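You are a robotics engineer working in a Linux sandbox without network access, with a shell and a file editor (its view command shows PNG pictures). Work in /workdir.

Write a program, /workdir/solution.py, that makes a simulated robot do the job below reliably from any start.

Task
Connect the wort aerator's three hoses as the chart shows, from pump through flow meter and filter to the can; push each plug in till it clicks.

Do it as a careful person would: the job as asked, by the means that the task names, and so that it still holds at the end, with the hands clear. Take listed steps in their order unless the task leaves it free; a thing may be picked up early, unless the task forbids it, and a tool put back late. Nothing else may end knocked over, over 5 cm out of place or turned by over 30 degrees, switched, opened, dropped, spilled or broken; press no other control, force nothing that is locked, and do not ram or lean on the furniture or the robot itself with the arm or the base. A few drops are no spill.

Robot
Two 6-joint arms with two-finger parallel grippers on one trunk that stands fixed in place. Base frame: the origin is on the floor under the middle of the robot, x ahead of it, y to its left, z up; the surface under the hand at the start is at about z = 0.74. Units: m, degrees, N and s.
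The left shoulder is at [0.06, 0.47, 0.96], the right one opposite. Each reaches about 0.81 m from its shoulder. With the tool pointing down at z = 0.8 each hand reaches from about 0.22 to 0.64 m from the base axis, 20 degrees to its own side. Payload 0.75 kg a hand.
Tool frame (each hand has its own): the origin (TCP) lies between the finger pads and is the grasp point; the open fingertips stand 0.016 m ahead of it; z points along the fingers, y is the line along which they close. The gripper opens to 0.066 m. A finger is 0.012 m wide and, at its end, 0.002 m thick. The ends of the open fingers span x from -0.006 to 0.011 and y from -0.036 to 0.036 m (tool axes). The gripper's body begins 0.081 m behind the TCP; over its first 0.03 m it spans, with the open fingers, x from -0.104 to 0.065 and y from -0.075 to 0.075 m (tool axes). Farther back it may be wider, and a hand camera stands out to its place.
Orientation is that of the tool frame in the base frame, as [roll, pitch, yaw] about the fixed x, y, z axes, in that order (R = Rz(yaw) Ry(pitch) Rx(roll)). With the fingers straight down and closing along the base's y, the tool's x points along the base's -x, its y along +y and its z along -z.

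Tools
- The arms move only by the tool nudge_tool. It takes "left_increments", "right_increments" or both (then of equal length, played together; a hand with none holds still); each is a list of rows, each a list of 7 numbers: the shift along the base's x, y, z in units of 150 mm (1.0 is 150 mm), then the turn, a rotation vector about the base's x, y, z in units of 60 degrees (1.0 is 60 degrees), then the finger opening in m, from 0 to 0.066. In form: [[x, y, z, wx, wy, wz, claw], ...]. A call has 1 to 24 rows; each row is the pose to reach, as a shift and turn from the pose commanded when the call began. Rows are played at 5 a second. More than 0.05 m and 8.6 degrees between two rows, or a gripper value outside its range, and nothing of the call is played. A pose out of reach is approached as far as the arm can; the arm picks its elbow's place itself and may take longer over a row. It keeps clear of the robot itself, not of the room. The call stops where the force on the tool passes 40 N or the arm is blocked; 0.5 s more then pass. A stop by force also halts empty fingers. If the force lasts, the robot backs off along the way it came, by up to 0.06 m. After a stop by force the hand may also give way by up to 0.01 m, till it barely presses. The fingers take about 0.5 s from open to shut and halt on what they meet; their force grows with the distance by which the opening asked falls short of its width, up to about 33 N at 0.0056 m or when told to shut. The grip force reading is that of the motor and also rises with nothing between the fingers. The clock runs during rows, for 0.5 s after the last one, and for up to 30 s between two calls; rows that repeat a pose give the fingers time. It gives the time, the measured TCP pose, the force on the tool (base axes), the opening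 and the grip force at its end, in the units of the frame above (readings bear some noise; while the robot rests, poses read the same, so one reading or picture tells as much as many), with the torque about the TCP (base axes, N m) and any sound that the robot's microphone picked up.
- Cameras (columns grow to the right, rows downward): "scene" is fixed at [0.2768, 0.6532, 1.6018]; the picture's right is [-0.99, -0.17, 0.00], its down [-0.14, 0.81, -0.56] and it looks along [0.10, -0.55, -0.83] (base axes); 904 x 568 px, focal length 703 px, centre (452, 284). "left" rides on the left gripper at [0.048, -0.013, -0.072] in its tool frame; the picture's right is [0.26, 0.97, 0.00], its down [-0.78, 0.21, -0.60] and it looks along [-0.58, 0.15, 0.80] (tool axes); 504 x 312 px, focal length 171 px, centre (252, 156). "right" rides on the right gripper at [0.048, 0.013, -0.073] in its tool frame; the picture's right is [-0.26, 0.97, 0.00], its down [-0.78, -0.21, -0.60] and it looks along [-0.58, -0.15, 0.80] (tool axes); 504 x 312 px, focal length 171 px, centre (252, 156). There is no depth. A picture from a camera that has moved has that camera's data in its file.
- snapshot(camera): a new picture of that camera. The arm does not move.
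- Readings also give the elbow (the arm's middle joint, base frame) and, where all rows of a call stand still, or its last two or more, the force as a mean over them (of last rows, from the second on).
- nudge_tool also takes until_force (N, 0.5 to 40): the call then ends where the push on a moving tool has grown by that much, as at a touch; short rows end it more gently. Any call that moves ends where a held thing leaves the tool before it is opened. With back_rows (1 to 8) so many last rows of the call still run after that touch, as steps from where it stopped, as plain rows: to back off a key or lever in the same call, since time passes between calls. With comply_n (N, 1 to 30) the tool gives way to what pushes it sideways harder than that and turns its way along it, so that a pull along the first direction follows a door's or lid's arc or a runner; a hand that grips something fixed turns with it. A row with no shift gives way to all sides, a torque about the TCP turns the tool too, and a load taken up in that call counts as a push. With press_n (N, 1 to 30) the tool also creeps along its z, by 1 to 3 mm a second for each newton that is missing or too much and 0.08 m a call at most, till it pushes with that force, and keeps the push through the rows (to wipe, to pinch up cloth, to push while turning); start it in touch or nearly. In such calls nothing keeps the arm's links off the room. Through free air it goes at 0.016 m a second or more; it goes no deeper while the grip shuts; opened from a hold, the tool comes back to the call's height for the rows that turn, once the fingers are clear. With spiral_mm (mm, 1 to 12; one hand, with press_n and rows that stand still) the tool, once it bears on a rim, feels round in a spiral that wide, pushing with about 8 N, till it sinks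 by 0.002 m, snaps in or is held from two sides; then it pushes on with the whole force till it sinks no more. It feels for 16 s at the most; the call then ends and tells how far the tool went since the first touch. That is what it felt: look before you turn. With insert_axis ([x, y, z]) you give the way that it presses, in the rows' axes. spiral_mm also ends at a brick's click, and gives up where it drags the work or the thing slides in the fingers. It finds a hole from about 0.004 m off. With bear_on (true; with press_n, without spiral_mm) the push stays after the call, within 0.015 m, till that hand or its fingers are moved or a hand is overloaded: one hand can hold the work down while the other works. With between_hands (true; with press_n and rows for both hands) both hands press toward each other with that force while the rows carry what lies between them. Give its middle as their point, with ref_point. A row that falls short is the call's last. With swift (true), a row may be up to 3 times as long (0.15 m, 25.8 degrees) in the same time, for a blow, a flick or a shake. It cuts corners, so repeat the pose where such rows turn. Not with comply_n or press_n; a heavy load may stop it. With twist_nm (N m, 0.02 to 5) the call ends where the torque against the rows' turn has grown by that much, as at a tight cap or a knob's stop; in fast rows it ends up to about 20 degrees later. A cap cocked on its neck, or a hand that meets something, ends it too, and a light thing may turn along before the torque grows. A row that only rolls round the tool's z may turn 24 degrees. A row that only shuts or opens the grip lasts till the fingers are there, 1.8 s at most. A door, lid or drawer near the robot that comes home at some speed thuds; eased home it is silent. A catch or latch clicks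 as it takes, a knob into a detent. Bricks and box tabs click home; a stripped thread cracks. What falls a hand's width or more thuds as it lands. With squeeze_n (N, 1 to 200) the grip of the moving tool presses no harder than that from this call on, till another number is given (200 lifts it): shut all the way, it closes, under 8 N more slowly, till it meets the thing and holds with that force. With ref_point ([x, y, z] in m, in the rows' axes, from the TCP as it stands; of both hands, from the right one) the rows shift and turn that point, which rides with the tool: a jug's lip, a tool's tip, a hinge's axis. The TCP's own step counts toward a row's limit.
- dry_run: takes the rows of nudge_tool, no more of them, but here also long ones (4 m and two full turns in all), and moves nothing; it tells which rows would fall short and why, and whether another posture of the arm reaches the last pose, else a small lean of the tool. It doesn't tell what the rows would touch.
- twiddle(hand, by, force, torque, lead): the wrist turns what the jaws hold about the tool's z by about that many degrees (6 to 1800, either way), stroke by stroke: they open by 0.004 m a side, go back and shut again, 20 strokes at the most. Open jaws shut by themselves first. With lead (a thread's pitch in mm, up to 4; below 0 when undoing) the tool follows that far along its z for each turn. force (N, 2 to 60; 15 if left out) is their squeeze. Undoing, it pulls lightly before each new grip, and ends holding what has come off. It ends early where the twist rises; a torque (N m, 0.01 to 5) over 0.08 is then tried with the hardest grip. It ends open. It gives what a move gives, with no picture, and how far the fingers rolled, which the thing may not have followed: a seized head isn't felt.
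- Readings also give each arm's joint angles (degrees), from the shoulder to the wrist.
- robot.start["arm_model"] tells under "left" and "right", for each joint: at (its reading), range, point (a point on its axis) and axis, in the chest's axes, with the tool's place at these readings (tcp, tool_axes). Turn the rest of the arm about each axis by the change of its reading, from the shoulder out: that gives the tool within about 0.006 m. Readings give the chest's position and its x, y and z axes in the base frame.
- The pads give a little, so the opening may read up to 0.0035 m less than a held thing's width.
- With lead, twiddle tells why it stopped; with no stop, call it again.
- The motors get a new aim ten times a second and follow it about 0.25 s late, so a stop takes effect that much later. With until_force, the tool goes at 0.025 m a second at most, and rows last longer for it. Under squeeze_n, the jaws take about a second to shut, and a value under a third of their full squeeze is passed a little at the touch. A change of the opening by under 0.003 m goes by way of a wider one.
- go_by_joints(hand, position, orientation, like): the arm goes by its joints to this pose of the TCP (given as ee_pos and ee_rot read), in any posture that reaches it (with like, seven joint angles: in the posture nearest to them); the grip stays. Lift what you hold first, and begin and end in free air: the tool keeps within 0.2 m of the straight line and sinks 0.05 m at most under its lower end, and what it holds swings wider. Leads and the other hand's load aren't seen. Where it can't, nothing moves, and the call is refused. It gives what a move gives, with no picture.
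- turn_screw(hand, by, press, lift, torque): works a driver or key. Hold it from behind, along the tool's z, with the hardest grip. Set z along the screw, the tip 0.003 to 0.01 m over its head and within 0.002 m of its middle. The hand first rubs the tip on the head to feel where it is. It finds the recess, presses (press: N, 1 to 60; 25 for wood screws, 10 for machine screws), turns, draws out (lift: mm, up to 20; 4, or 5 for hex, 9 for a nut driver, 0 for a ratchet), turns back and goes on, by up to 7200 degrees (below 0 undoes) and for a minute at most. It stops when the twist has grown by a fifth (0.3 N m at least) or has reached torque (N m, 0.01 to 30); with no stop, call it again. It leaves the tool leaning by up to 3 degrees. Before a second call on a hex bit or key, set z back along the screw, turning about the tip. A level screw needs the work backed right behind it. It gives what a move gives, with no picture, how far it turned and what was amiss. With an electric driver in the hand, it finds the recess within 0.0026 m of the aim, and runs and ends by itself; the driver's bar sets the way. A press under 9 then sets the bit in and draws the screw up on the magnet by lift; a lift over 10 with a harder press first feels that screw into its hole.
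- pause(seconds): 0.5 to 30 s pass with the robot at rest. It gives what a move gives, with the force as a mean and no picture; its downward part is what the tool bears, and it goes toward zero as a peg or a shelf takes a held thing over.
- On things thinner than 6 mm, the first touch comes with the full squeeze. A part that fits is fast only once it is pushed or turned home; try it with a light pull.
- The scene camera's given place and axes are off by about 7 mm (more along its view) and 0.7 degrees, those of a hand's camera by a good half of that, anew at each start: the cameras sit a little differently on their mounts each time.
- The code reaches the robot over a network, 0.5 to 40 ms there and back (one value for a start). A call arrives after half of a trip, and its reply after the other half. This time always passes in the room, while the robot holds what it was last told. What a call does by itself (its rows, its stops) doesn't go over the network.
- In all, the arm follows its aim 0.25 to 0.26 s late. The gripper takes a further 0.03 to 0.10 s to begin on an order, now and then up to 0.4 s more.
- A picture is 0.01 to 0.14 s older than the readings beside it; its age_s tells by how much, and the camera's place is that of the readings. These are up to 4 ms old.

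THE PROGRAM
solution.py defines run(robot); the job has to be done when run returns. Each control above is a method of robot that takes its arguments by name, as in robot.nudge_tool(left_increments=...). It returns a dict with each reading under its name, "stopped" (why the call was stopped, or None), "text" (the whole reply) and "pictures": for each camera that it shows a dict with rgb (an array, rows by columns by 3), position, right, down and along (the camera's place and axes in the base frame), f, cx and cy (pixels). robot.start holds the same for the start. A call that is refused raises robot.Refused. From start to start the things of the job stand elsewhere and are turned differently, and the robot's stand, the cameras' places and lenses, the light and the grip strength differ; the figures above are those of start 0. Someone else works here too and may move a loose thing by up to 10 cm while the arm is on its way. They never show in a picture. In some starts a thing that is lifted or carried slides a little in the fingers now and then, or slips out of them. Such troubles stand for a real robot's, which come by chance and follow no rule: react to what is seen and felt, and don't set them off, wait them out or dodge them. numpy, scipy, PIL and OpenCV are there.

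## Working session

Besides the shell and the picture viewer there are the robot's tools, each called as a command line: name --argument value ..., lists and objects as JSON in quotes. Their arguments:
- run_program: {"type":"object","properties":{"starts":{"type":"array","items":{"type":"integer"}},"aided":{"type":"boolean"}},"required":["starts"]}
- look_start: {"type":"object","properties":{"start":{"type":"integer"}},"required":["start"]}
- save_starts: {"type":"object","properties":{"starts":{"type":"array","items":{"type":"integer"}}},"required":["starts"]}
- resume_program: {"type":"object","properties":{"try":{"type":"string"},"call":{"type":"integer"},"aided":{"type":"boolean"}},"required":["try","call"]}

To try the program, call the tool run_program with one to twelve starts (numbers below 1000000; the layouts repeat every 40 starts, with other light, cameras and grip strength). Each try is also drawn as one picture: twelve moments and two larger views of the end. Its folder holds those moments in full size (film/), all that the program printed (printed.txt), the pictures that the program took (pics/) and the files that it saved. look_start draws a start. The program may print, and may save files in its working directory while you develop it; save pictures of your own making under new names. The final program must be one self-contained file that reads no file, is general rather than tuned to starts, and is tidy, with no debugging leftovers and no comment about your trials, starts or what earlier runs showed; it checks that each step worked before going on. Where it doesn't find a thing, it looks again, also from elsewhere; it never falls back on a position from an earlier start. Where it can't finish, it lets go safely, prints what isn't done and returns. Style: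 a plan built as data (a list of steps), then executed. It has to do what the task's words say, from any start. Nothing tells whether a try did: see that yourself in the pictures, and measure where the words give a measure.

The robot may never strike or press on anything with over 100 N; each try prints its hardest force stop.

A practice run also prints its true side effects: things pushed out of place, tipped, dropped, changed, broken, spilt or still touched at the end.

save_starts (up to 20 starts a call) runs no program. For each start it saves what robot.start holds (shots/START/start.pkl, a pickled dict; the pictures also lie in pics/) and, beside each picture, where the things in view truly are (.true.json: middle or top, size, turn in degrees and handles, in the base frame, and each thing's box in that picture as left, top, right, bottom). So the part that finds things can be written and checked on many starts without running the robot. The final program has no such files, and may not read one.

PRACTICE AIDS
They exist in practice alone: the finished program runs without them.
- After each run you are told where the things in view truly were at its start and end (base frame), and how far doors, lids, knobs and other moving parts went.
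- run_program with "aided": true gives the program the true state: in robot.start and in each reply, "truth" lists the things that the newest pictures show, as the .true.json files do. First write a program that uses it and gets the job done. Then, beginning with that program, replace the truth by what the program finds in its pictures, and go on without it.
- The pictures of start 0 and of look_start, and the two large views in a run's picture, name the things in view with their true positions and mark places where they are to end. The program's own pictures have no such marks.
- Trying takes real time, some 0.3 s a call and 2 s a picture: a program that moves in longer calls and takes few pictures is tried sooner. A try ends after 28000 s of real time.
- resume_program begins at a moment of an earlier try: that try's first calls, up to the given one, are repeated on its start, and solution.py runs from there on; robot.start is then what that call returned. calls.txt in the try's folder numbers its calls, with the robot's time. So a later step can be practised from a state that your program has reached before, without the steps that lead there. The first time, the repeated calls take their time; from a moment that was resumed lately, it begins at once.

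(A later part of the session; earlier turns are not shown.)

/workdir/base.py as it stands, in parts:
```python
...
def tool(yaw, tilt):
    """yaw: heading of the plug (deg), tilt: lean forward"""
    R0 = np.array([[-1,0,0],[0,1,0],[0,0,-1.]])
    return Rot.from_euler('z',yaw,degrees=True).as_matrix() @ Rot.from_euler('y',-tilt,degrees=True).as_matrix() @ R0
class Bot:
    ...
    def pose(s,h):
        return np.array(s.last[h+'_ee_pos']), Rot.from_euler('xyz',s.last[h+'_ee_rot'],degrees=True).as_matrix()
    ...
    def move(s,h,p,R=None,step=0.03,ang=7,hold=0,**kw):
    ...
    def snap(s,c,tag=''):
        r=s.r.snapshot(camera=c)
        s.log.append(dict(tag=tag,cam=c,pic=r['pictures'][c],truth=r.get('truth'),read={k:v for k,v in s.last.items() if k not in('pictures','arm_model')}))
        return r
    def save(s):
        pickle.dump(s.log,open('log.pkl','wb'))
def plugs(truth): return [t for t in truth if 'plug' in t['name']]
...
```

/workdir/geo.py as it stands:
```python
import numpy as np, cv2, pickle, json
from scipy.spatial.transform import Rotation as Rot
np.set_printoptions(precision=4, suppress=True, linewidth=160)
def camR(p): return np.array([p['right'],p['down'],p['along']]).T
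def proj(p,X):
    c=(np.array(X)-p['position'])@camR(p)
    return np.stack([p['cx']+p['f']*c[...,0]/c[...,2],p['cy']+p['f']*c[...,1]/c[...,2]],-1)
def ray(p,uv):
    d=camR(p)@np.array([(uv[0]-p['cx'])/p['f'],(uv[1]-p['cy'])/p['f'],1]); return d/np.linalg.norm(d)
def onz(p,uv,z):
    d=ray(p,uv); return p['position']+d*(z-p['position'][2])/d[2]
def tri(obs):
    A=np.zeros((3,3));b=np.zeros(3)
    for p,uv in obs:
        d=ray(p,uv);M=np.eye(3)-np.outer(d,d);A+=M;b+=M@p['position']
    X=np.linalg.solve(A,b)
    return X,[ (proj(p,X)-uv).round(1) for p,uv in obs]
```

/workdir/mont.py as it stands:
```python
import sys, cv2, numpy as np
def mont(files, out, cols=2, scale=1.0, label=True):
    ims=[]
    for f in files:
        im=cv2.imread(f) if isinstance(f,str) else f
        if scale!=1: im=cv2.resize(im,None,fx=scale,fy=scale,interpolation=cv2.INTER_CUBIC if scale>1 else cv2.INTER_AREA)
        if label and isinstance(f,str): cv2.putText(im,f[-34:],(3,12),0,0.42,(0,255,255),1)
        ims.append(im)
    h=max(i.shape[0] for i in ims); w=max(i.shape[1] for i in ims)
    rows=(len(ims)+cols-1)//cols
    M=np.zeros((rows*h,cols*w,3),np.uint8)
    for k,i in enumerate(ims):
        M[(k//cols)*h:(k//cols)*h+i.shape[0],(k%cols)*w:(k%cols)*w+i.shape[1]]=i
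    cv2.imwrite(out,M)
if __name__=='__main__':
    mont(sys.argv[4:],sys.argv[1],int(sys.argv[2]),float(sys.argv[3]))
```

run_program --starts '[0]' --aided true

```text
start 0: the program ran to its end; ended at 17 s after 26 calls; force stops 0; side effects: aer hose blue a is still touched; picture: runs/003_start0/film.png
truly, at the start (base frame, m): yellow hose middle [0.369, 0.141, 0.744]; hose plug middle [0.38, 0.403, 0.748], turned 179.0 degrees; hose plug middle [0.381, -0.12, 0.748], turned 1.0 degrees; red hose middle [0.287, 0.09, 0.744]; hose plug middle [0.312, 0.35, 0.748], turned 176.0 degrees; hose plug middle [0.284, -0.172, 0.748], turned -2.0 degrees; blue hose middle [0.428, 0.067, 0.744]; hose plug middle [0.405, 0.328, 0.748], turned -173.0 degrees; hose plug middle [0.473, -0.19, 0.748], turned 8.0 degrees
truly, at the end (base frame, m): yellow hose middle [0.369, 0.141, 0.744]; hose plug middle [0.38, 0.403, 0.748], turned 179.0 degrees; hose plug middle [0.381, -0.12, 0.748], turned 0.0 degrees; red hose middle [0.287, 0.09, 0.744]; hose plug middle [0.312, 0.35, 0.748], turned 176.0 degrees; hose plug middle [0.284, -0.172, 0.748], turned -2.0 degrees; blue hose middle [0.39, 0.16, 0.762]; hose plug middle [0.462, 0.349, 0.814], turned -102.0 degrees; hose plug middle [0.442, -0.09, 0.748], turned -165.0 degrees; sintered disc middle [0.555, 0.698, 0.757], turned -90.0 degrees; hose chart middle [0.705, 0.074, 0.898], turned -98.0 degrees; drying board middle [0.52, 0.74, 0.746], turned -90.0 degrees
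801]}, {'name': 'hose plug', 'centre': [0.472, -0.187, 0.748], 'size': [0.016, 0.016, 0.043], 'yaw': -173.0, 'tilt': 90, 'foot_top_z': [0.74, 0.756]}]
t=14.8 left cmd [0.43 0.33 0.82] err mm [-3.2  1.9 -2.3] deg [-0.2  0.3  0. ] F [5.6, -4.2, -3.8] q [27.1, 13.8, 0.0, 131.3, -58.6, 15.1, 81.7] w 0.0147 None []
[{'name': 'hose plug', 'centre': [0.38, 0.403, 0.748], 'size': [0.016, 0.016, 0.043], 'yaw': 179.0, 'tilt': 90, 'foot_top_z': [0.74, 0.756]}, {'name': 'hose plug', 'centre': [0.381, -0.12, 0.748], 'size': [0.016, 0.016, 0.043], 'yaw': 0.0, 'tilt': 90, 'foot_top_z': [0.74, 0.756]}, {'name': 'hose plug', 'centre': [0.312, 0.35, 0.748], 'size': [0.016, 0.016, 0.043], 'yaw': 176.0, 'tilt': 90, 'foot_top_z': [0.74, 0.756]}, {'name': 'hose plug', 'centre': [0.284, -0.172, 0.748], 'size': [0.016, 0.016, 0.043], 'yaw': -2.0, 'tilt': 90, 'foot_top_z': [0.74, 0.756]}, {'name': 'hose plug', 'centre': [0.431, 0.331, 0.808], 'size': [0.016, 0.016, 0.043], 'yaw': -108.0, 'tilt': 89, 'foot_top_z': [0.799, 0.816]}, {'name': 'hose plug', 'centre': [0.45, -0.108, 0.748], 'size': [0.016, 0.016, 0.043], 'yaw': -163.0, 'tilt': 90, 'foot_top_z': [0.738, 0.757]}]
t=15.7 left cmd [0.46 0.33 0.8 ] err mm [-6.1  2.2  0.5] deg [-0.4  0.2 -0.1] F [-5.3, 1.7, 3.4] q [24.8, 19.6, 0.0, 126.4, -61.2, 13.3, 82.5] w 0.0147 None []
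t=16.4 left cmd [0.475 0.33  0.8  ] err mm [-6.3  1.6  1.6] deg [-0.6  0.1 -0.3] F [-5.1, 3.4, 2.2] q [23.7, 21.0, 0.0, 123.4, -55.3, 13.3, 75.3] w 0.0147 None []
[{'name': 'hose plug', 'centre': [0.38, 0.403, 0.748], 'size': [0.016, 0.016, 0.043], 'yaw': 179.0, 'tilt': 90, 'foot_top_z': [0.74, 0.756]}, {'name': 'hose plug', 'centre': [0.381, -0.12, 0.748], 'size': [0.016, 0.016, 0.043], 'yaw': 0.0, 'tilt': 90, 'foot_top_z': [0.74, 0.756]}, {'name': 'hose plug', 'centre': [0.312, 0.35, 0.748], 'size': [0.016, 0.016, 0.043], 'yaw': 176.0, 'tilt': 90, 'foot_top_z': [0.74, 0.756]}, {'name': 'hose plug', 'centre': [0.284, -0.172, 0.748], 'size': [0.016, 0.016, 0.043], 'yaw': -2.0, 'tilt': 90, 'foot_top_z': [0.74, 0.756]}, {'name': 'hose plug', 'centre': [0.473, 0.331, 0.792], 'size': [0.016, 0.016, 0.043], 'yaw': -99.0, 'tilt': 90, 'foot_top_z': [0.783, 0.8]}, {'name': 'hose plug', 'centre': [0.448, -0.104, 0.748], 'size': [0.016, 0.016, 0.043], 'yaw': -163.0, 'tilt': 90, 'foot_top_z': [0.738, 0.758]}]
t=17.4 left cmd [0.46 0.35 0.83] err mm [-2.2 -0.4 -6.2] deg [-0.5  0.4 -0.4] F [6.7, -2.5, -4.3] q [21.5, 15.3, 0.0, 126.6, -44.9, 14.1, 62.8] w 0.0147 None []
```

```bash
cd /workdir; grep '^t=' runs/003_start0/printed.txt | head -14| cut -c1-200; python3 mont.py view/a.png 2 1.7 runs/003_start0/pics/0[0-9][0-9]_left.png; ls runs/003_start0/pics/*.png; python3 mont.py view/a.png 2 1.7 $(ls runs/003_start0/pics/*_left.png | tail -n +3);  python3 mont.py view/b.png 2 1 $(ls runs/003_start0/pics/*_scene.png | tail -n +2)
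```

```text
t=3.6 left cmd [0.4058 0.3211 0.8393] err mm [-6.8411  1.1505  1.7058] deg [ 1.5  0.4 -0.3] F [-5.4, 3.8, 1.7] q [35.5, 28.5, 0.0, 99.3, -23.3, 75.9, 142.6] w 0.04 None []
t=4.5 left cmd [0.4058 0.3211 0.7893] err mm [-2.2411 -1.8495  4.6058] deg [ 1.  -0.3 -0.5] F [1.3, -2.2, 2.2] q [35.5, 34.5, 0.0, 99.4, -24.3, 69.5, 145.6] w 0.04 None []
t=5.2 left cmd [0.4081 0.323  0.7847] err mm [-3.1823 -1.999   4.8115] deg [ 0.9 -0.3 -0.5] F [1.3, -2.1, 3.5] q [35.3, 35.1, 0.0, 99.4, -24.5, 68.8, 145.6] w 0.04 None []
t=6.5 left cmd [0.4081 0.323  0.7547] err mm [-3.0823  0.201   6.5115] deg [ 1.1 -0.2 -0.7] F [-1.6, 1.1, 4.4] q [35.1, 38.9, 0.0, 99.4, -25.4, 65.5, 147.0] w 0.04 None []
t=7.2 left cmd [0.4089 0.3209 0.7528] err mm [-3.6234  2.1514  7.1173] deg [ 1.1 -0.1 -0.7] F [-7.5, 4.8, 9.5] q [35.0, 39.1, 0.0, 99.3, -25.4, 65.4, 147.0] w 0.0399 None []
t=8.0 left cmd [0.4095 0.319  0.7522] err mm [-4.0645  4.0019  7.7231] deg [ 1.3 -0.2 -0.4] F [-7.7, 5.5, 10.8] q [35.1, 39.2, 0.0, 99.1, -25.4, 65.6, 147.3] w 0.0397 None []
t=8.7 left cmd [0.4099 0.3171 0.7516] err mm [-4.3057  5.6524  8.2289] deg [ 1.5 -0.2  0. ] F [-10.2, 6.2, 13.4] q [35.1, 39.4, 0.0, 98.8, -25.4, 66.1, 147.6] w 0.0393 None []
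t=10.2 left cmd [0.4099 0.3171 0.7516] err mm [0.1943 5.2524 7.9289] deg [ 1.2 -0.7 -0.2] F [-3.9, 4.2, 9.6] q [34.8, 39.6, 0.0, 98.2, -25.6, 65.8, 147.4] w 0.0147 None []
t=11.4 left cmd [0.4099 0.3171 0.8116] err mm [-6.4057  5.9524 -7.9711] deg [ 2.1  1.2 -0.1] F [-1.6, 0.4, -5.0] q [35.1, 34.1, 0.0, 98.4, -23.9, 72.5, 144.0] w 0.0147 None []
t=14.8 left cmd [0.43 0.33 0.82] err mm [-3.2  1.9 -2.3] deg [-0.2  0.3  0. ] F [5.6, -4.2, -3.8] q [27.1, 13.8, 0.0, 131.3, -58.6, 15.1, 81.7] w 0.0147 None []
t=15.7 left cmd [0.46 0.33 0.8 ] err mm [-6.1  2.2  0.5] deg [-0.4  0.2 -0.1] F [-5.3, 1.7, 3.4] q [24.8, 19.6, 0.0, 126.4, -61.2, 13.3, 82.5] w 0.0147 None []
t=16.4 left cmd [0.475 0.33  0.8  ] err mm [-6.3  1.6  1.6] deg [-0.6  0.1 -0.3] F [-5.1, 3.4, 2.2] q [23.7, 21.0, 0.0, 123.4, -55.3, 13.3, 75.3] w 0.0147 None []
t=17.4 left cmd [0.46 0.35 0.83] err mm [-2.2 -0.4 -6.2] deg [-0.5  0.4 -0.4] F [6.7, -2.5, -4.3] q [21.5, 15.3, 0.0, 126.6, -44.9, 14.1, 62.8] w 0.0147 None []
runs/003_start0/pics/000_left.png
runs/003_start0/pics/000_right.png
runs/003_start0/pics/000_scene.png
runs/003_start0/pics/002_left.png
runs/003_start0/pics/006_left.png
runs/003_start0/pics/011_left.png
runs/003_start0/pics/012_scene.png
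runs/003_start0/pics/014_left.png
runs/003_start0/pics/016_left.png
runs/003_start0/pics/017_scene.png
runs/003_start0/pics/019_left.png
runs/003_start0/pics/020_scene.png
runs/003_start0/pics/022_left.png
runs/003_start0/pics/024_left.png
runs/003_start0/pics/025_scene.png
runs/003_start0/pics/027_left.png
```

View /workdir/view/a.png

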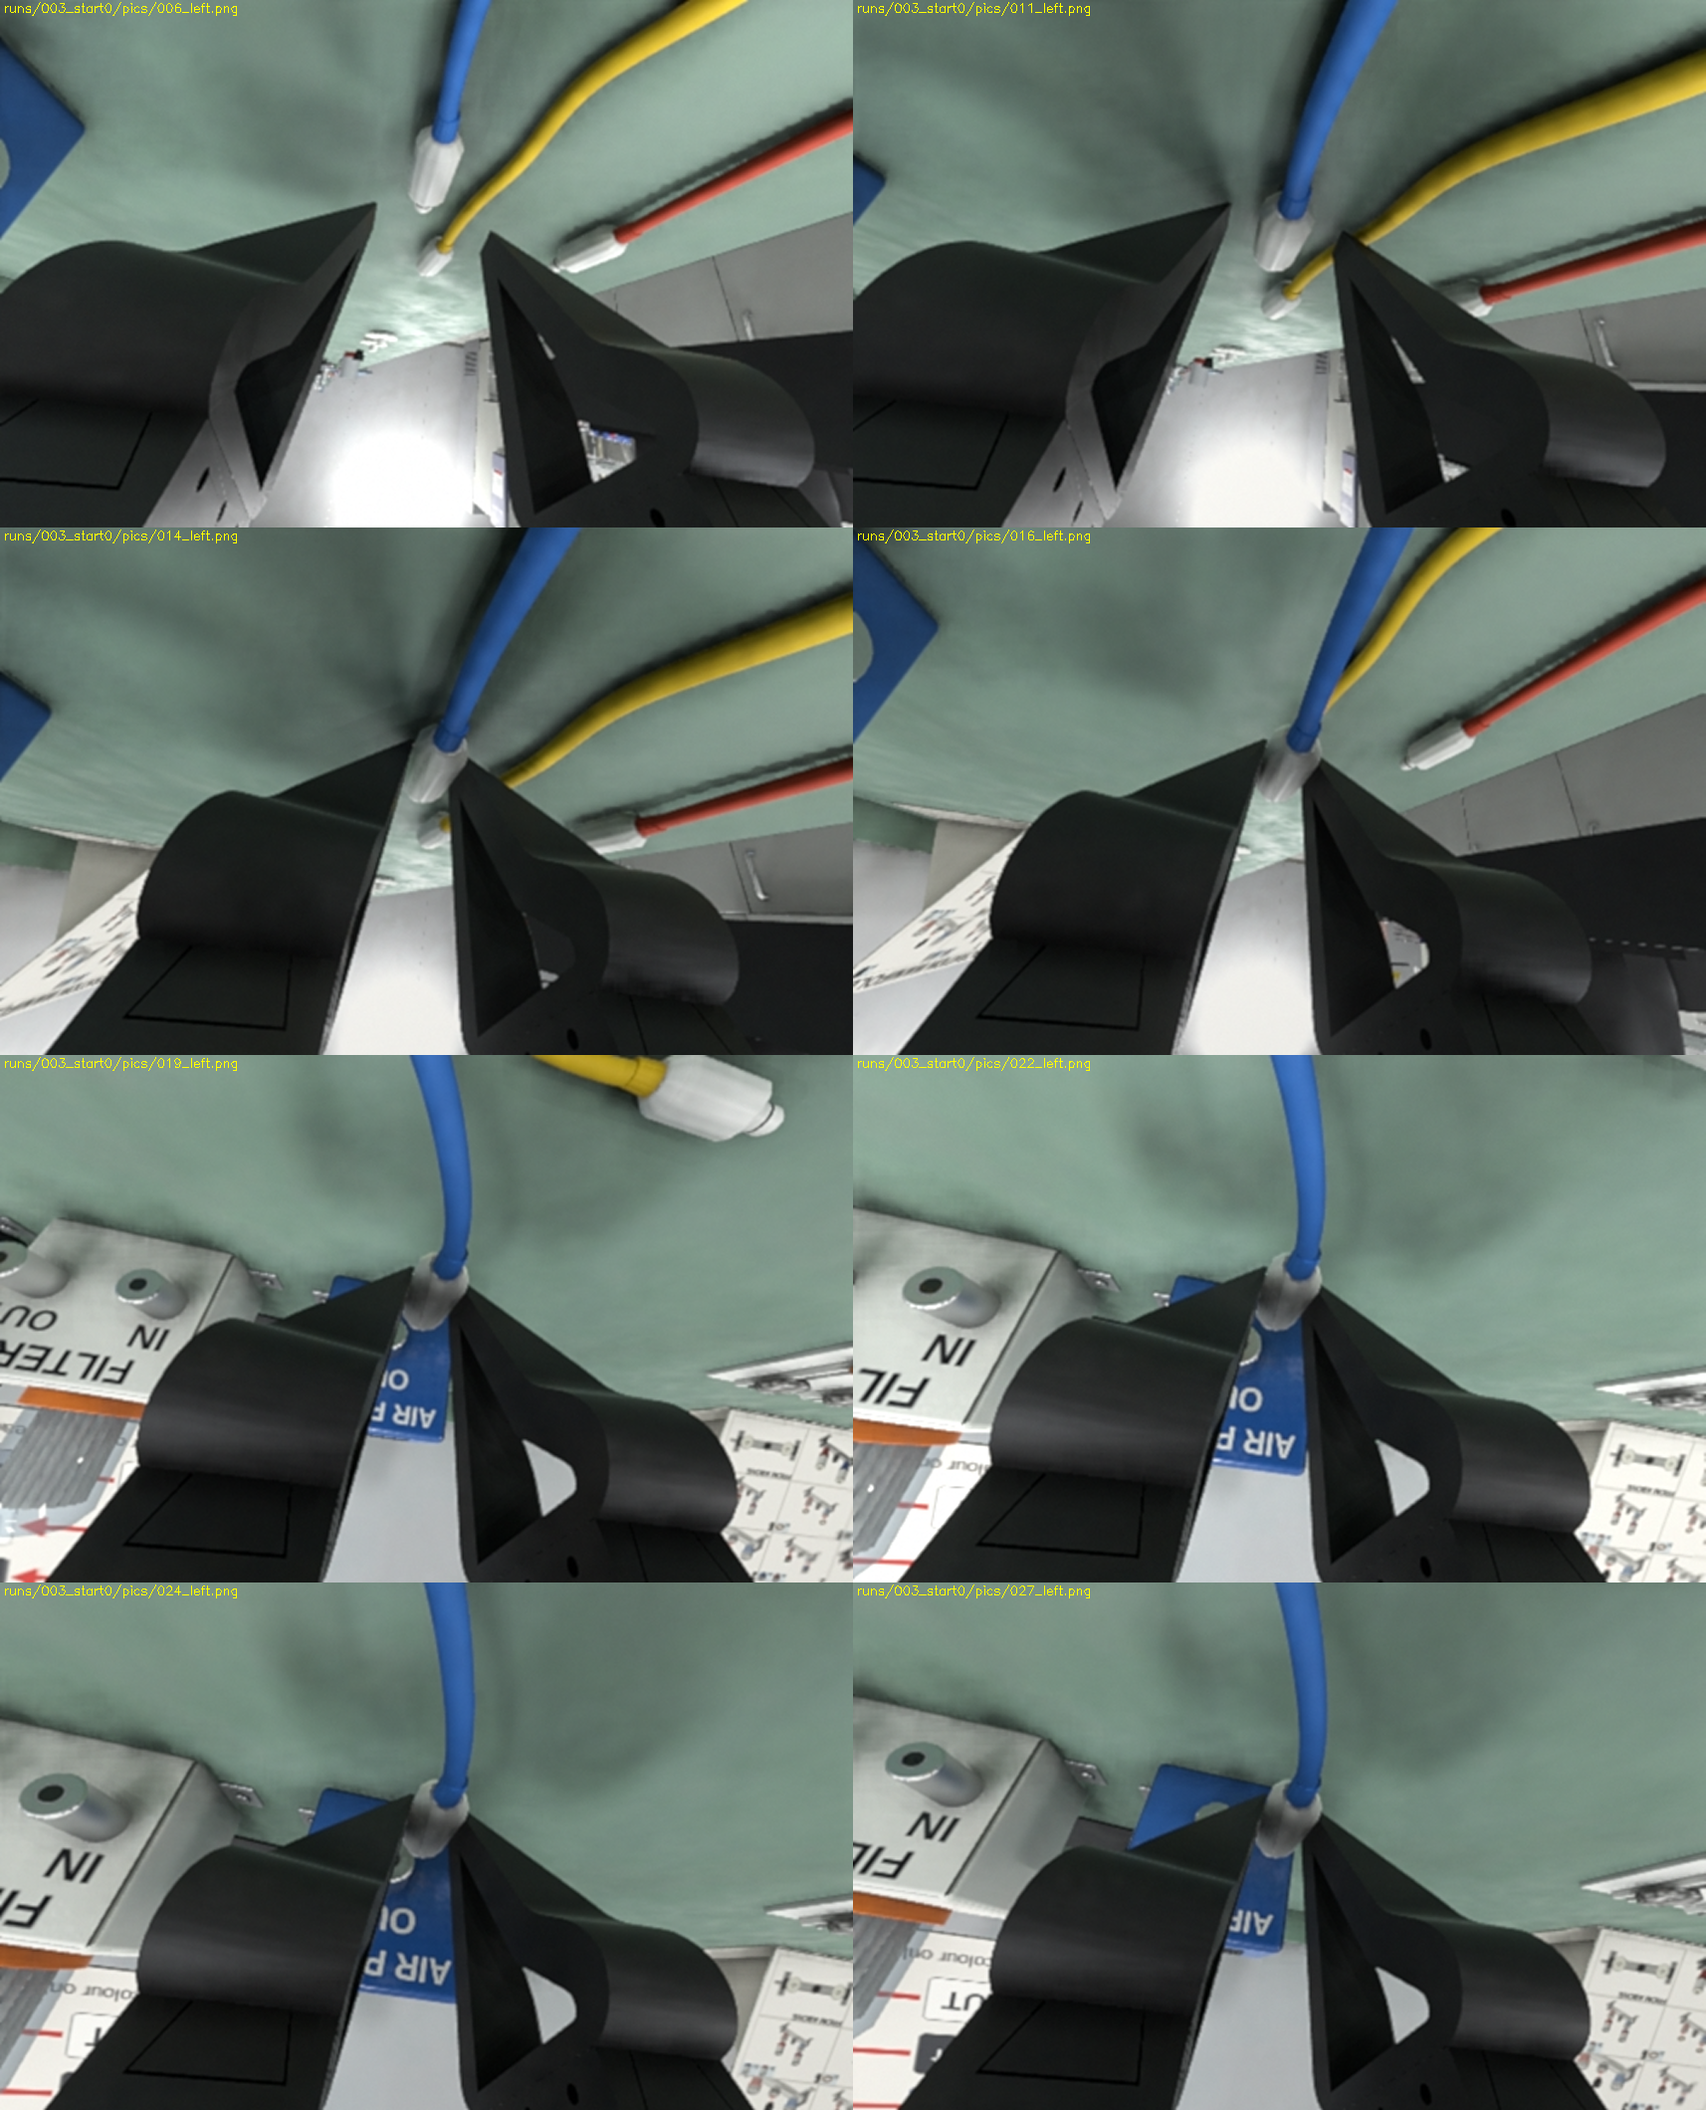

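View /workdir/view/b.png

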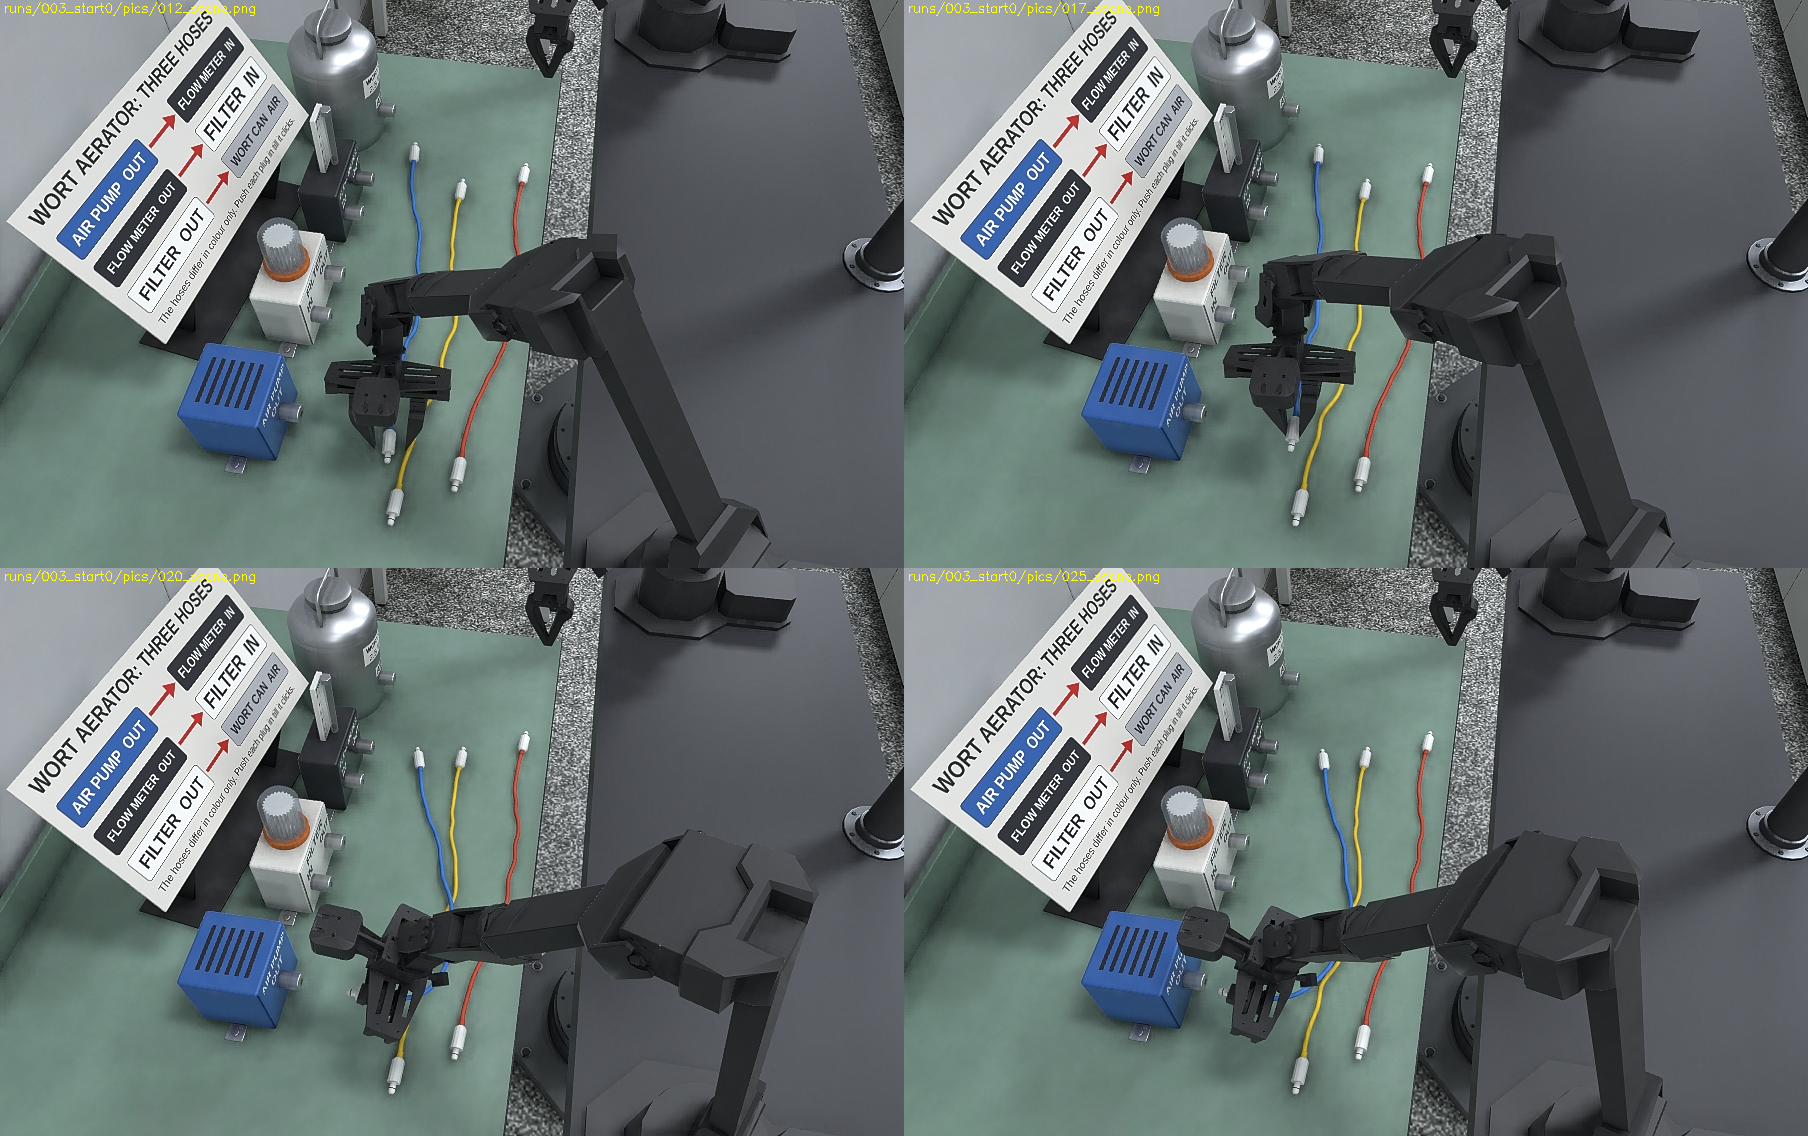

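```bash
cd /workdir; cat runs/003_start0/calls.txt | tail -8; cat >> base.py <<'EOF'
def show(r,h):
    print('   ',' | '.join(l for l in r['text'].split('\n') if not l.startswith(('chest','right' if h=='left' else 'left',h+'_elbow'))))
def near(b,h,r=None):
    t=(r or b.last).get('truth'); p=b.pose(h)[0]
    pl=min(plugs(t),key=lambda x:np.linalg.norm(np.array(x['centre'])-p))
    c=np.array(pl['centre'])
    e=min([np.array(k) for x in t if 'corners' in x and x['name'].endswith('hose') for k in x['corners']],key=lambda k:np.linalg.norm(k-c))
    d=c-e
    print('    plug',c,'yaw',pl['yaw'],'tilt',pl['tilt'],'from hose: head %.1f pitch %.1f'%(np.degrees(np.arctan2(d[1],d[0])),np.degrees(np.arcsin(d[2]/np.linalg.norm(d)))),'rel tcp',(c-p)*1000)
    return c
EOF
cat base.py > solution.py; cat >> solution.py <<'EOF'
def run(robot):
    b=Bot(robot)
    h='left'
    b.cmd[h]=(np.array([0.475,0.33,0.80]),tool(0,30))
    r=b.snap('scene'); near(b,h,r)
    b.move(h,[0.49,0.33,0.80]); near(b,h)
    b.move(h,[0.495,0.33,0.80]); near(b,h)
    b.snap(h); b.snap('scene')
    b.last=robot.nudge_tool(left_increments=[[0]*7]*10,press_n=20,insert_axis=[1,0,0],spiral_mm=6); show(b.last,h); near(b,h)
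    b.snap(h); r=b.snap('scene'); near(b,h,r)
    b.last=robot.nudge_tool(left_increments=[[0]*7]*10,press_n=28,insert_axis=[1,0,0]); show(b.last,h); near(b,h)
    b.snap(h); r=b.snap('scene'); near(b,h,r)
    b.save()
EOF
```

```text
19 14.8 s snapshot
20 15.7 s nudge_tool
21 15.7 s snapshot
22 16.4 s nudge_tool
23 16.4 s snapshot
24 16.4 s snapshot
25 17.4 s nudge_tool
26 17.4 s snapshot
```

resume_program --try "003_start0" --call 22 --aided true

```text
start 0: the program ran to its end; ended at 38 s after 11 calls; force stops 0; side effects: aer hose blue a is still touched; picture: runs/004_start0/film.png
truly, at the start (base frame, m): yellow hose middle [0.369, 0.141, 0.744]; hose plug middle [0.38, 0.403, 0.748], turned 179.0 degrees; hose plug middle [0.381, -0.12, 0.748], turned 1.0 degrees; red hose middle [0.287, 0.09, 0.744]; hose plug middle [0.312, 0.35, 0.748], turned 176.0 degrees; hose plug middle [0.284, -0.172, 0.748], turned -2.0 degrees; blue hose middle [0.428, 0.067, 0.744]; hose plug middle [0.405, 0.328, 0.748], turned -173.0 degrees; hose plug middle [0.473, -0.19, 0.748], turned 8.0 degrees
truly, at the end (base frame, m): yellow hose middle [0.369, 0.141, 0.744]; hose plug middle [0.38, 0.403, 0.748], turned 178.0 degrees; hose plug middle [0.381, -0.12, 0.748], turned 1.0 degrees; red hose middle [0.287, 0.09, 0.744]; hose plug middle [0.312, 0.35, 0.748], turned 176.0 degrees; hose plug middle [0.284, -0.172, 0.748], turned -2.0 degrees; blue hose middle [0.399, 0.144, 0.747]; hose plug middle [0.494, 0.328, 0.779], turned -32.0 degrees; hose plug middle [0.448, -0.103, 0.748], turned -163.0 degrees; hose chart middle [0.705, 0.074, 0.898], turned -98.0 degrees; drying board middle [0.52, 0.74, 0.746], turned -90.0 degrees
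    plug [0.473 0.331 0.792] yaw -99.0 tilt 90 from hose: head -2.2 pitch 0.0 rel tcp [ 4.2 -0.7 -9.4]
t=17.2 left cmd [0.49 0.33 0.8 ] err mm [-6.2  1.7 -0.1] deg [-0.7  0.1 -0.3] F [-4.9, 1.7, 3.0] q [22.7, 22.9, 0.0, 120.2, -50.4, 13.6, 69.6] w 0.0145 None []
    plug [0.488 0.331 0.79 ] yaw -97.0 tilt 90 from hose: head -2.3 pitch 0.0 rel tcp [ 4.2 -0.7 -9.9]
t=18.0 left cmd [0.495 0.33  0.8  ] err mm [-6.7  0.5 -0.4] deg [-0.7  0.2 -0.3] F [-5.6, 3.3, 2.8] q [22.6, 23.5, 0.0, 119.1, -48.4, 13.9, 67.4] w 0.0145 None []
    plug [0.493 0.33  0.79 ] yaw -98.0 tilt 90 from hose: head -2.2 pitch 0.0 rel tcp [ 4.7 -0.5 -9.6]
    time: 35.2 | left_ee_pos: [0.4923, 0.3294, 0.795] | left_ee_rot: [178.6, 26.4, -179.4] | left_contact_force: [-27.2, 9.4, 5.0] | left_mean force: [-17.41, 2.71, 0.73] | left_wrist_torque: [-0.12, 0.14, 0.14] | left_grip_width: 0.0145 | left_grip_force: 33.6 | left_joint angles: [23.1, 25.4, 0.0, 115.0, -37.2, 19.3, 57.1] | left joints allow a turn about the tool's z of: [230.0, -120.0] | the left tool went since the first touch: [0.0033, -0.0009, -0.0022]
    plug [0.494 0.329 0.786] yaw -79.0 tilt 92 from hose: head -2.2 pitch 2.2 rel tcp [ 1.7 -0.4 -9. ]
    plug [0.494 0.329 0.786] yaw -79.0 tilt 92 from hose: head -2.2 pitch 2.2 rel tcp [ 1.7 -0.4 -9. ]
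    time: 37.7 | left_ee_pos: [0.5018, 0.3275, 0.7889] | left_ee_rot: [178.1, 25.6, 179.6] | left_contact_force: [-31.4, 9.9, 0.2] | left_mean force: [-34.12, 10.53, 4.16] | left_wrist_torque: [0.11, 0.14, 0.01] | left_grip_width: 0.015 | left_grip_force: 32.8 | left_joint angles: [22.7, 27.7, 0.0, 112.2, -34.2, 20.3, 52.9] | left joints allow a turn about the tool's z of: [230.0, -120.0]
    plug [0.494 0.328 0.779] yaw -32.0 tilt 109 from hose: head -2.4 pitch 18.4 rel tcp [-7.8  0.5 -9.9]
    plug [0.494 0.328 0.779] yaw -32.0 tilt 109 from hose: head -2.4 pitch 18.4 rel tcp [-7.8  0.5 -9.9]
```

```bash
cd /workdir; ls runs/004_start0/pics/*.png; python3 - <<'EOF'
import pickle,cv2
from mont import mont
L=pickle.load(open('runs/004_start0/log.pkl','rb'))
a=[cv2.resize(e['pic']['rgb'][370:450,260:380,::-1],None,fx=5,fy=5,interpolation=cv2.INTER_CUBIC) for e in L if e['cam']=='scene'][1:]
b=[cv2.resize(e['pic']['rgb'][100:200,180:330,::-1],None,fx=4,fy=4,interpolation=cv2.INTER_CUBIC) for e in L if e['cam']!='scene']
mont(a+b,'view/a.png',3)
EOF
```

```text
runs/004_start0/pics/027_scene.png
runs/004_start0/pics/030_left.png
runs/004_start0/pics/031_scene.png
runs/004_start0/pics/034_left.png
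runs/004_start0/pics/035_scene.png
runs/004_start0/pics/037_left.png
runs/004_start0/pics/038_scene.png
```

View /workdir/view/a.png

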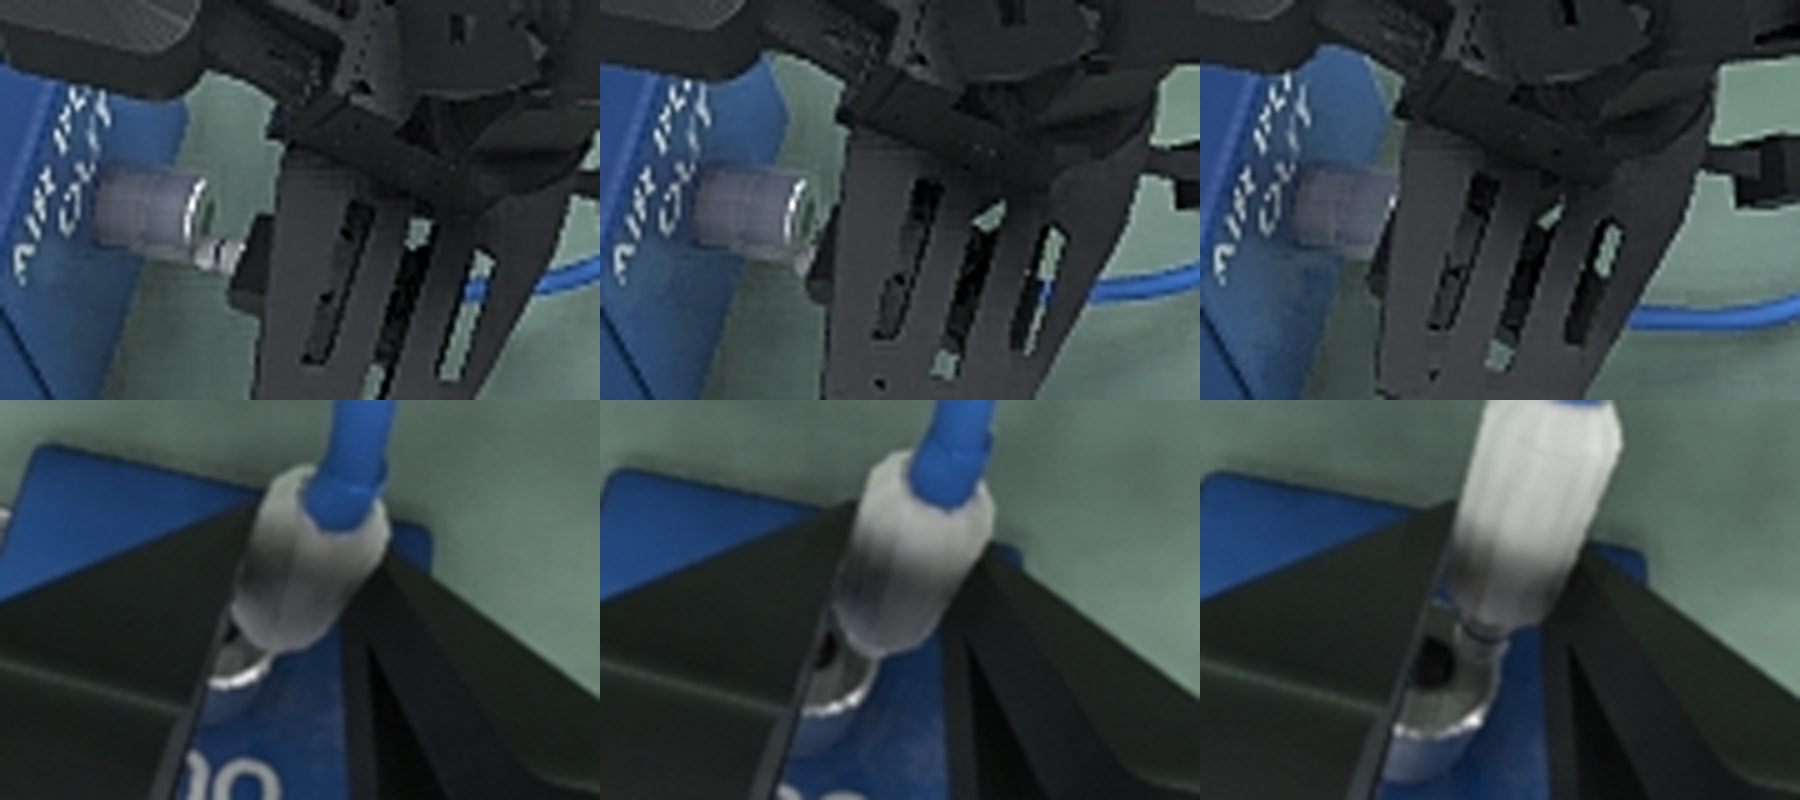

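```bash
cd /workdir; cat base.py > solution.py; cat >> solution.py <<'EOF'
def run(robot):
    b=Bot(robot)
    h='left'
    b.cmd[h]=(np.array([0.475,0.33,0.80]),tool(0,30))
    b.move(h,[0.475,0.31,0.80]); near(b,h); b.snap(h)
    b.move(h,[0.485,0.312,0.80]); near(b,h); b.snap(h)
    b.move(h,[0.49,0.321,0.80]); near(b,h)
    b.move(h,[0.494,0.321,0.80]); near(b,h)
    b.snap(h); b.snap('scene')
    b.last=robot.nudge_tool(left_increments=[[0]*7]*10,press_n=15,insert_axis=[1,0,0],spiral_mm=5); show(b.last,h); near(b,h)
    b.snap(h); r=b.snap('scene'); near(b,h,r)
    b.save()
EOF
```

```text
(no output)
```

resume_program --try "003_start0" --call 22 --aided true

```text
start 0: the program ran to its end; ended at 23 s after 11 calls; force stops 0; side effects: aer hose blue a is still touched; picture: runs/005_start0/film.png
truly, at the start (base frame, m): yellow hose middle [0.369, 0.141, 0.744]; hose plug middle [0.38, 0.403, 0.748], turned 179.0 degrees; hose plug middle [0.381, -0.12, 0.748], turned 1.0 degrees; red hose middle [0.287, 0.09, 0.744]; hose plug middle [0.312, 0.35, 0.748], turned 176.0 degrees; hose plug middle [0.284, -0.172, 0.748], turned -2.0 degrees; blue hose middle [0.428, 0.067, 0.744]; hose plug middle [0.405, 0.328, 0.748], turned -173.0 degrees; hose plug middle [0.473, -0.19, 0.748], turned 8.0 degrees
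truly, at the end (base frame, m): yellow hose middle [0.369, 0.141, 0.744]; hose plug middle [0.38, 0.403, 0.748], turned 178.0 degrees; hose plug middle [0.381, -0.12, 0.748], turned 0.0 degrees; red hose middle [0.287, 0.09, 0.744]; hose plug middle [0.312, 0.35, 0.748], turned 176.0 degrees; hose plug middle [0.284, -0.172, 0.748], turned -2.0 degrees; blue hose middle [0.402, 0.141, 0.754]; hose plug middle [0.506, 0.321, 0.79], turned -85.0 degrees; hose plug middle [0.448, -0.104, 0.748], turned -163.0 degrees; hose chart middle [0.705, 0.074, 0.898], turned -98.0 degrees; drying board middle [0.52, 0.74, 0.746], turned -90.0 degrees
t=17.1 left cmd [0.475 0.31  0.8  ] err mm [-6.2  3.  -0.3] deg [-0.5  0.2 -0.4] F [-5.2, 3.3, 3.0] q [26.6, 22.3, 0.0, 121.5, -54.7, 15.0, 77.0] w 0.0145 None []
    plug [0.473 0.312 0.79 ] yaw -101.0 tilt 90 from hose: head -2.2 pitch 0.0 rel tcp [ 4.2 -1.  -9.7]
t=17.9 left cmd [0.485 0.312 0.8  ] err mm [-6.1  1.1 -0.1] deg [-0.6  0.1 -0.3] F [-5.9, 2.9, 2.7] q [25.8, 23.3, 0.0, 119.5, -51.4, 15.3, 73.1] w 0.0145 None []
    plug [0.483 0.312 0.79 ] yaw -99.0 tilt 90 from hose: head -2.3 pitch 0.0 rel tcp [ 4.1 -1.1 -9.9]
t=18.6 left cmd [0.49  0.321 0.8  ] err mm [-6.8  3.6 -0.6] deg [-0.3  0.4 -0.1] F [-4.3, 1.4, 0.9] q [24.0, 23.4, 0.0, 119.4, -49.5, 14.9, 69.6] w 0.0145 None []
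    plug [0.488 0.324 0.79 ] yaw -106.0 tilt 89 from hose: head -2.2 pitch 0.0 rel tcp [ 4.8 -0.6 -9.4]
t=19.4 left cmd [0.494 0.321 0.8  ] err mm [-7.2  1.5  1.3] deg [-0.3  0.2 -0.6] F [-6.9, 2.1, 3.2] q [24.0, 23.5, 0.0, 118.6, -48.4, 15.0, 68.1] w 0.0145 None []
    plug [0.491 0.322 0.792] yaw -99.0 tilt 90 from hose: head -2.3 pitch 0.0 rel tcp [ 4.2 -0.5 -9.3]
    time: 23.3 | left_ee_pos: [0.502, 0.3211, 0.799] | left_ee_rot: [180.0, 28.4, -179.9] | left_contact_force: [-0.9, 0.2, 2.3] | left_mean force: [-13.72, 3.92, 5.31] | left_wrist_torque: [-0.16, -0.04, 0.08] | left_grip_width: 0.0144 | left_grip_force: 32.6 | left_joint angles: [23.2, 25.8, 0.0, 114.0, -38.6, 17.5, 58.0] | left joints allow a turn about the tool's z of: [230.0, -120.0] | the left tool went since the first touch: [0.0062, -0.0005, -0.0009] | heard: snap | stopped in row 10 (left hand): it sank and bears again, or is held from two sides; the commanded pose is now the measured one
    plug [0.506 0.321 0.79 ] yaw -85.0 tilt 90 from hose: head -2.3 pitch 0.0 rel tcp [ 4.  -0.1 -9. ]
    plug [0.506 0.321 0.79 ] yaw -85.0 tilt 90 from hose: head -2.3 pitch 0.0 rel tcp [ 4.  -0.1 -9. ]
```

```bash
cd /workdir; cat > zoomlog.py <<'EOF'
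import pickle,cv2,sys
from mont import mont
L=pickle.load(open(sys.argv[1]+'/log.pkl','rb'))
a=[cv2.resize(e['pic']['rgb'][370:450,260:380,::-1],None,fx=5,fy=5,interpolation=cv2.INTER_CUBIC) for e in L if e['cam']=='scene']
b=[cv2.resize(e['pic']['rgb'][110:210,180:330,::-1],None,fx=4,fy=4,interpolation=cv2.INTER_CUBIC) for e in L if e['cam']!='scene']
mont(a+b,'view/a.png',3)
EOF
python3 zoomlog.py runs/005_start0
```

```text
(no output)
```

View /workdir/view/a.png

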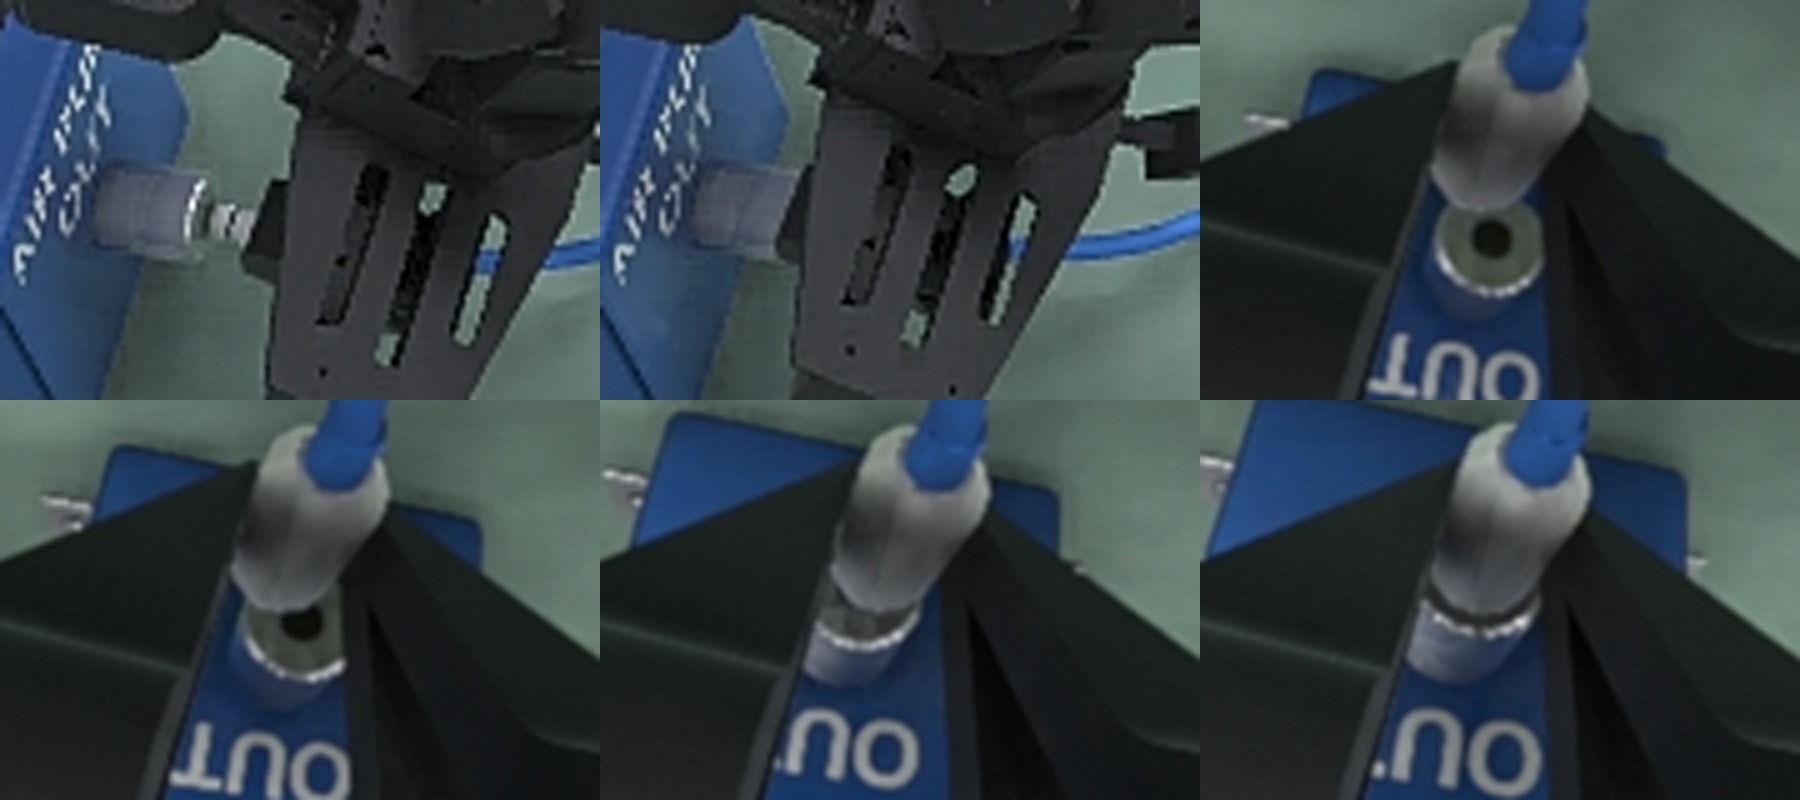

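```bash
cd /workdir; python3 - <<'EOF'
from geo import *
from mont import mont
ims=[]
for s in range(20):
    d=pickle.load(open(f'shots/{s}/start.pkl','rb')); p=d['pictures']['scene']
    xs=np.arange(0.80,0.15,-0.002); ys=np.arange(0.6,-0.5,-0.002)
    X=np.stack(list(np.meshgrid(xs,ys,indexing='ij'))+[np.full((len(xs),len(ys)),0.79)],-1)
    uv=proj(p,X).astype(np.float32)
    im=cv2.remap(p['rgb'][...,::-1],uv[...,0],uv[...,1],cv2.INTER_LINEAR)
    for x in (0.5,0.6): cv2.line(im,(0,int((0.8-x)/0.002)),(600,int((0.8-x)/0.002)),(255,0,255),1)
    for y in (0,0.3,-0.3): cv2.line(im,(int((0.6-y)/0.002),0),(int((0.6-y)/0.002),400),(255,0,255),1)
    cv2.putText(im,str(s),(5,25),0,0.9,(0,255,255),2)
    ims.append(im[:220,20:520].copy() if 0 else im[:230])
mont(ims,'view/a.png',3)
EOF
```

```text
(no output)
```

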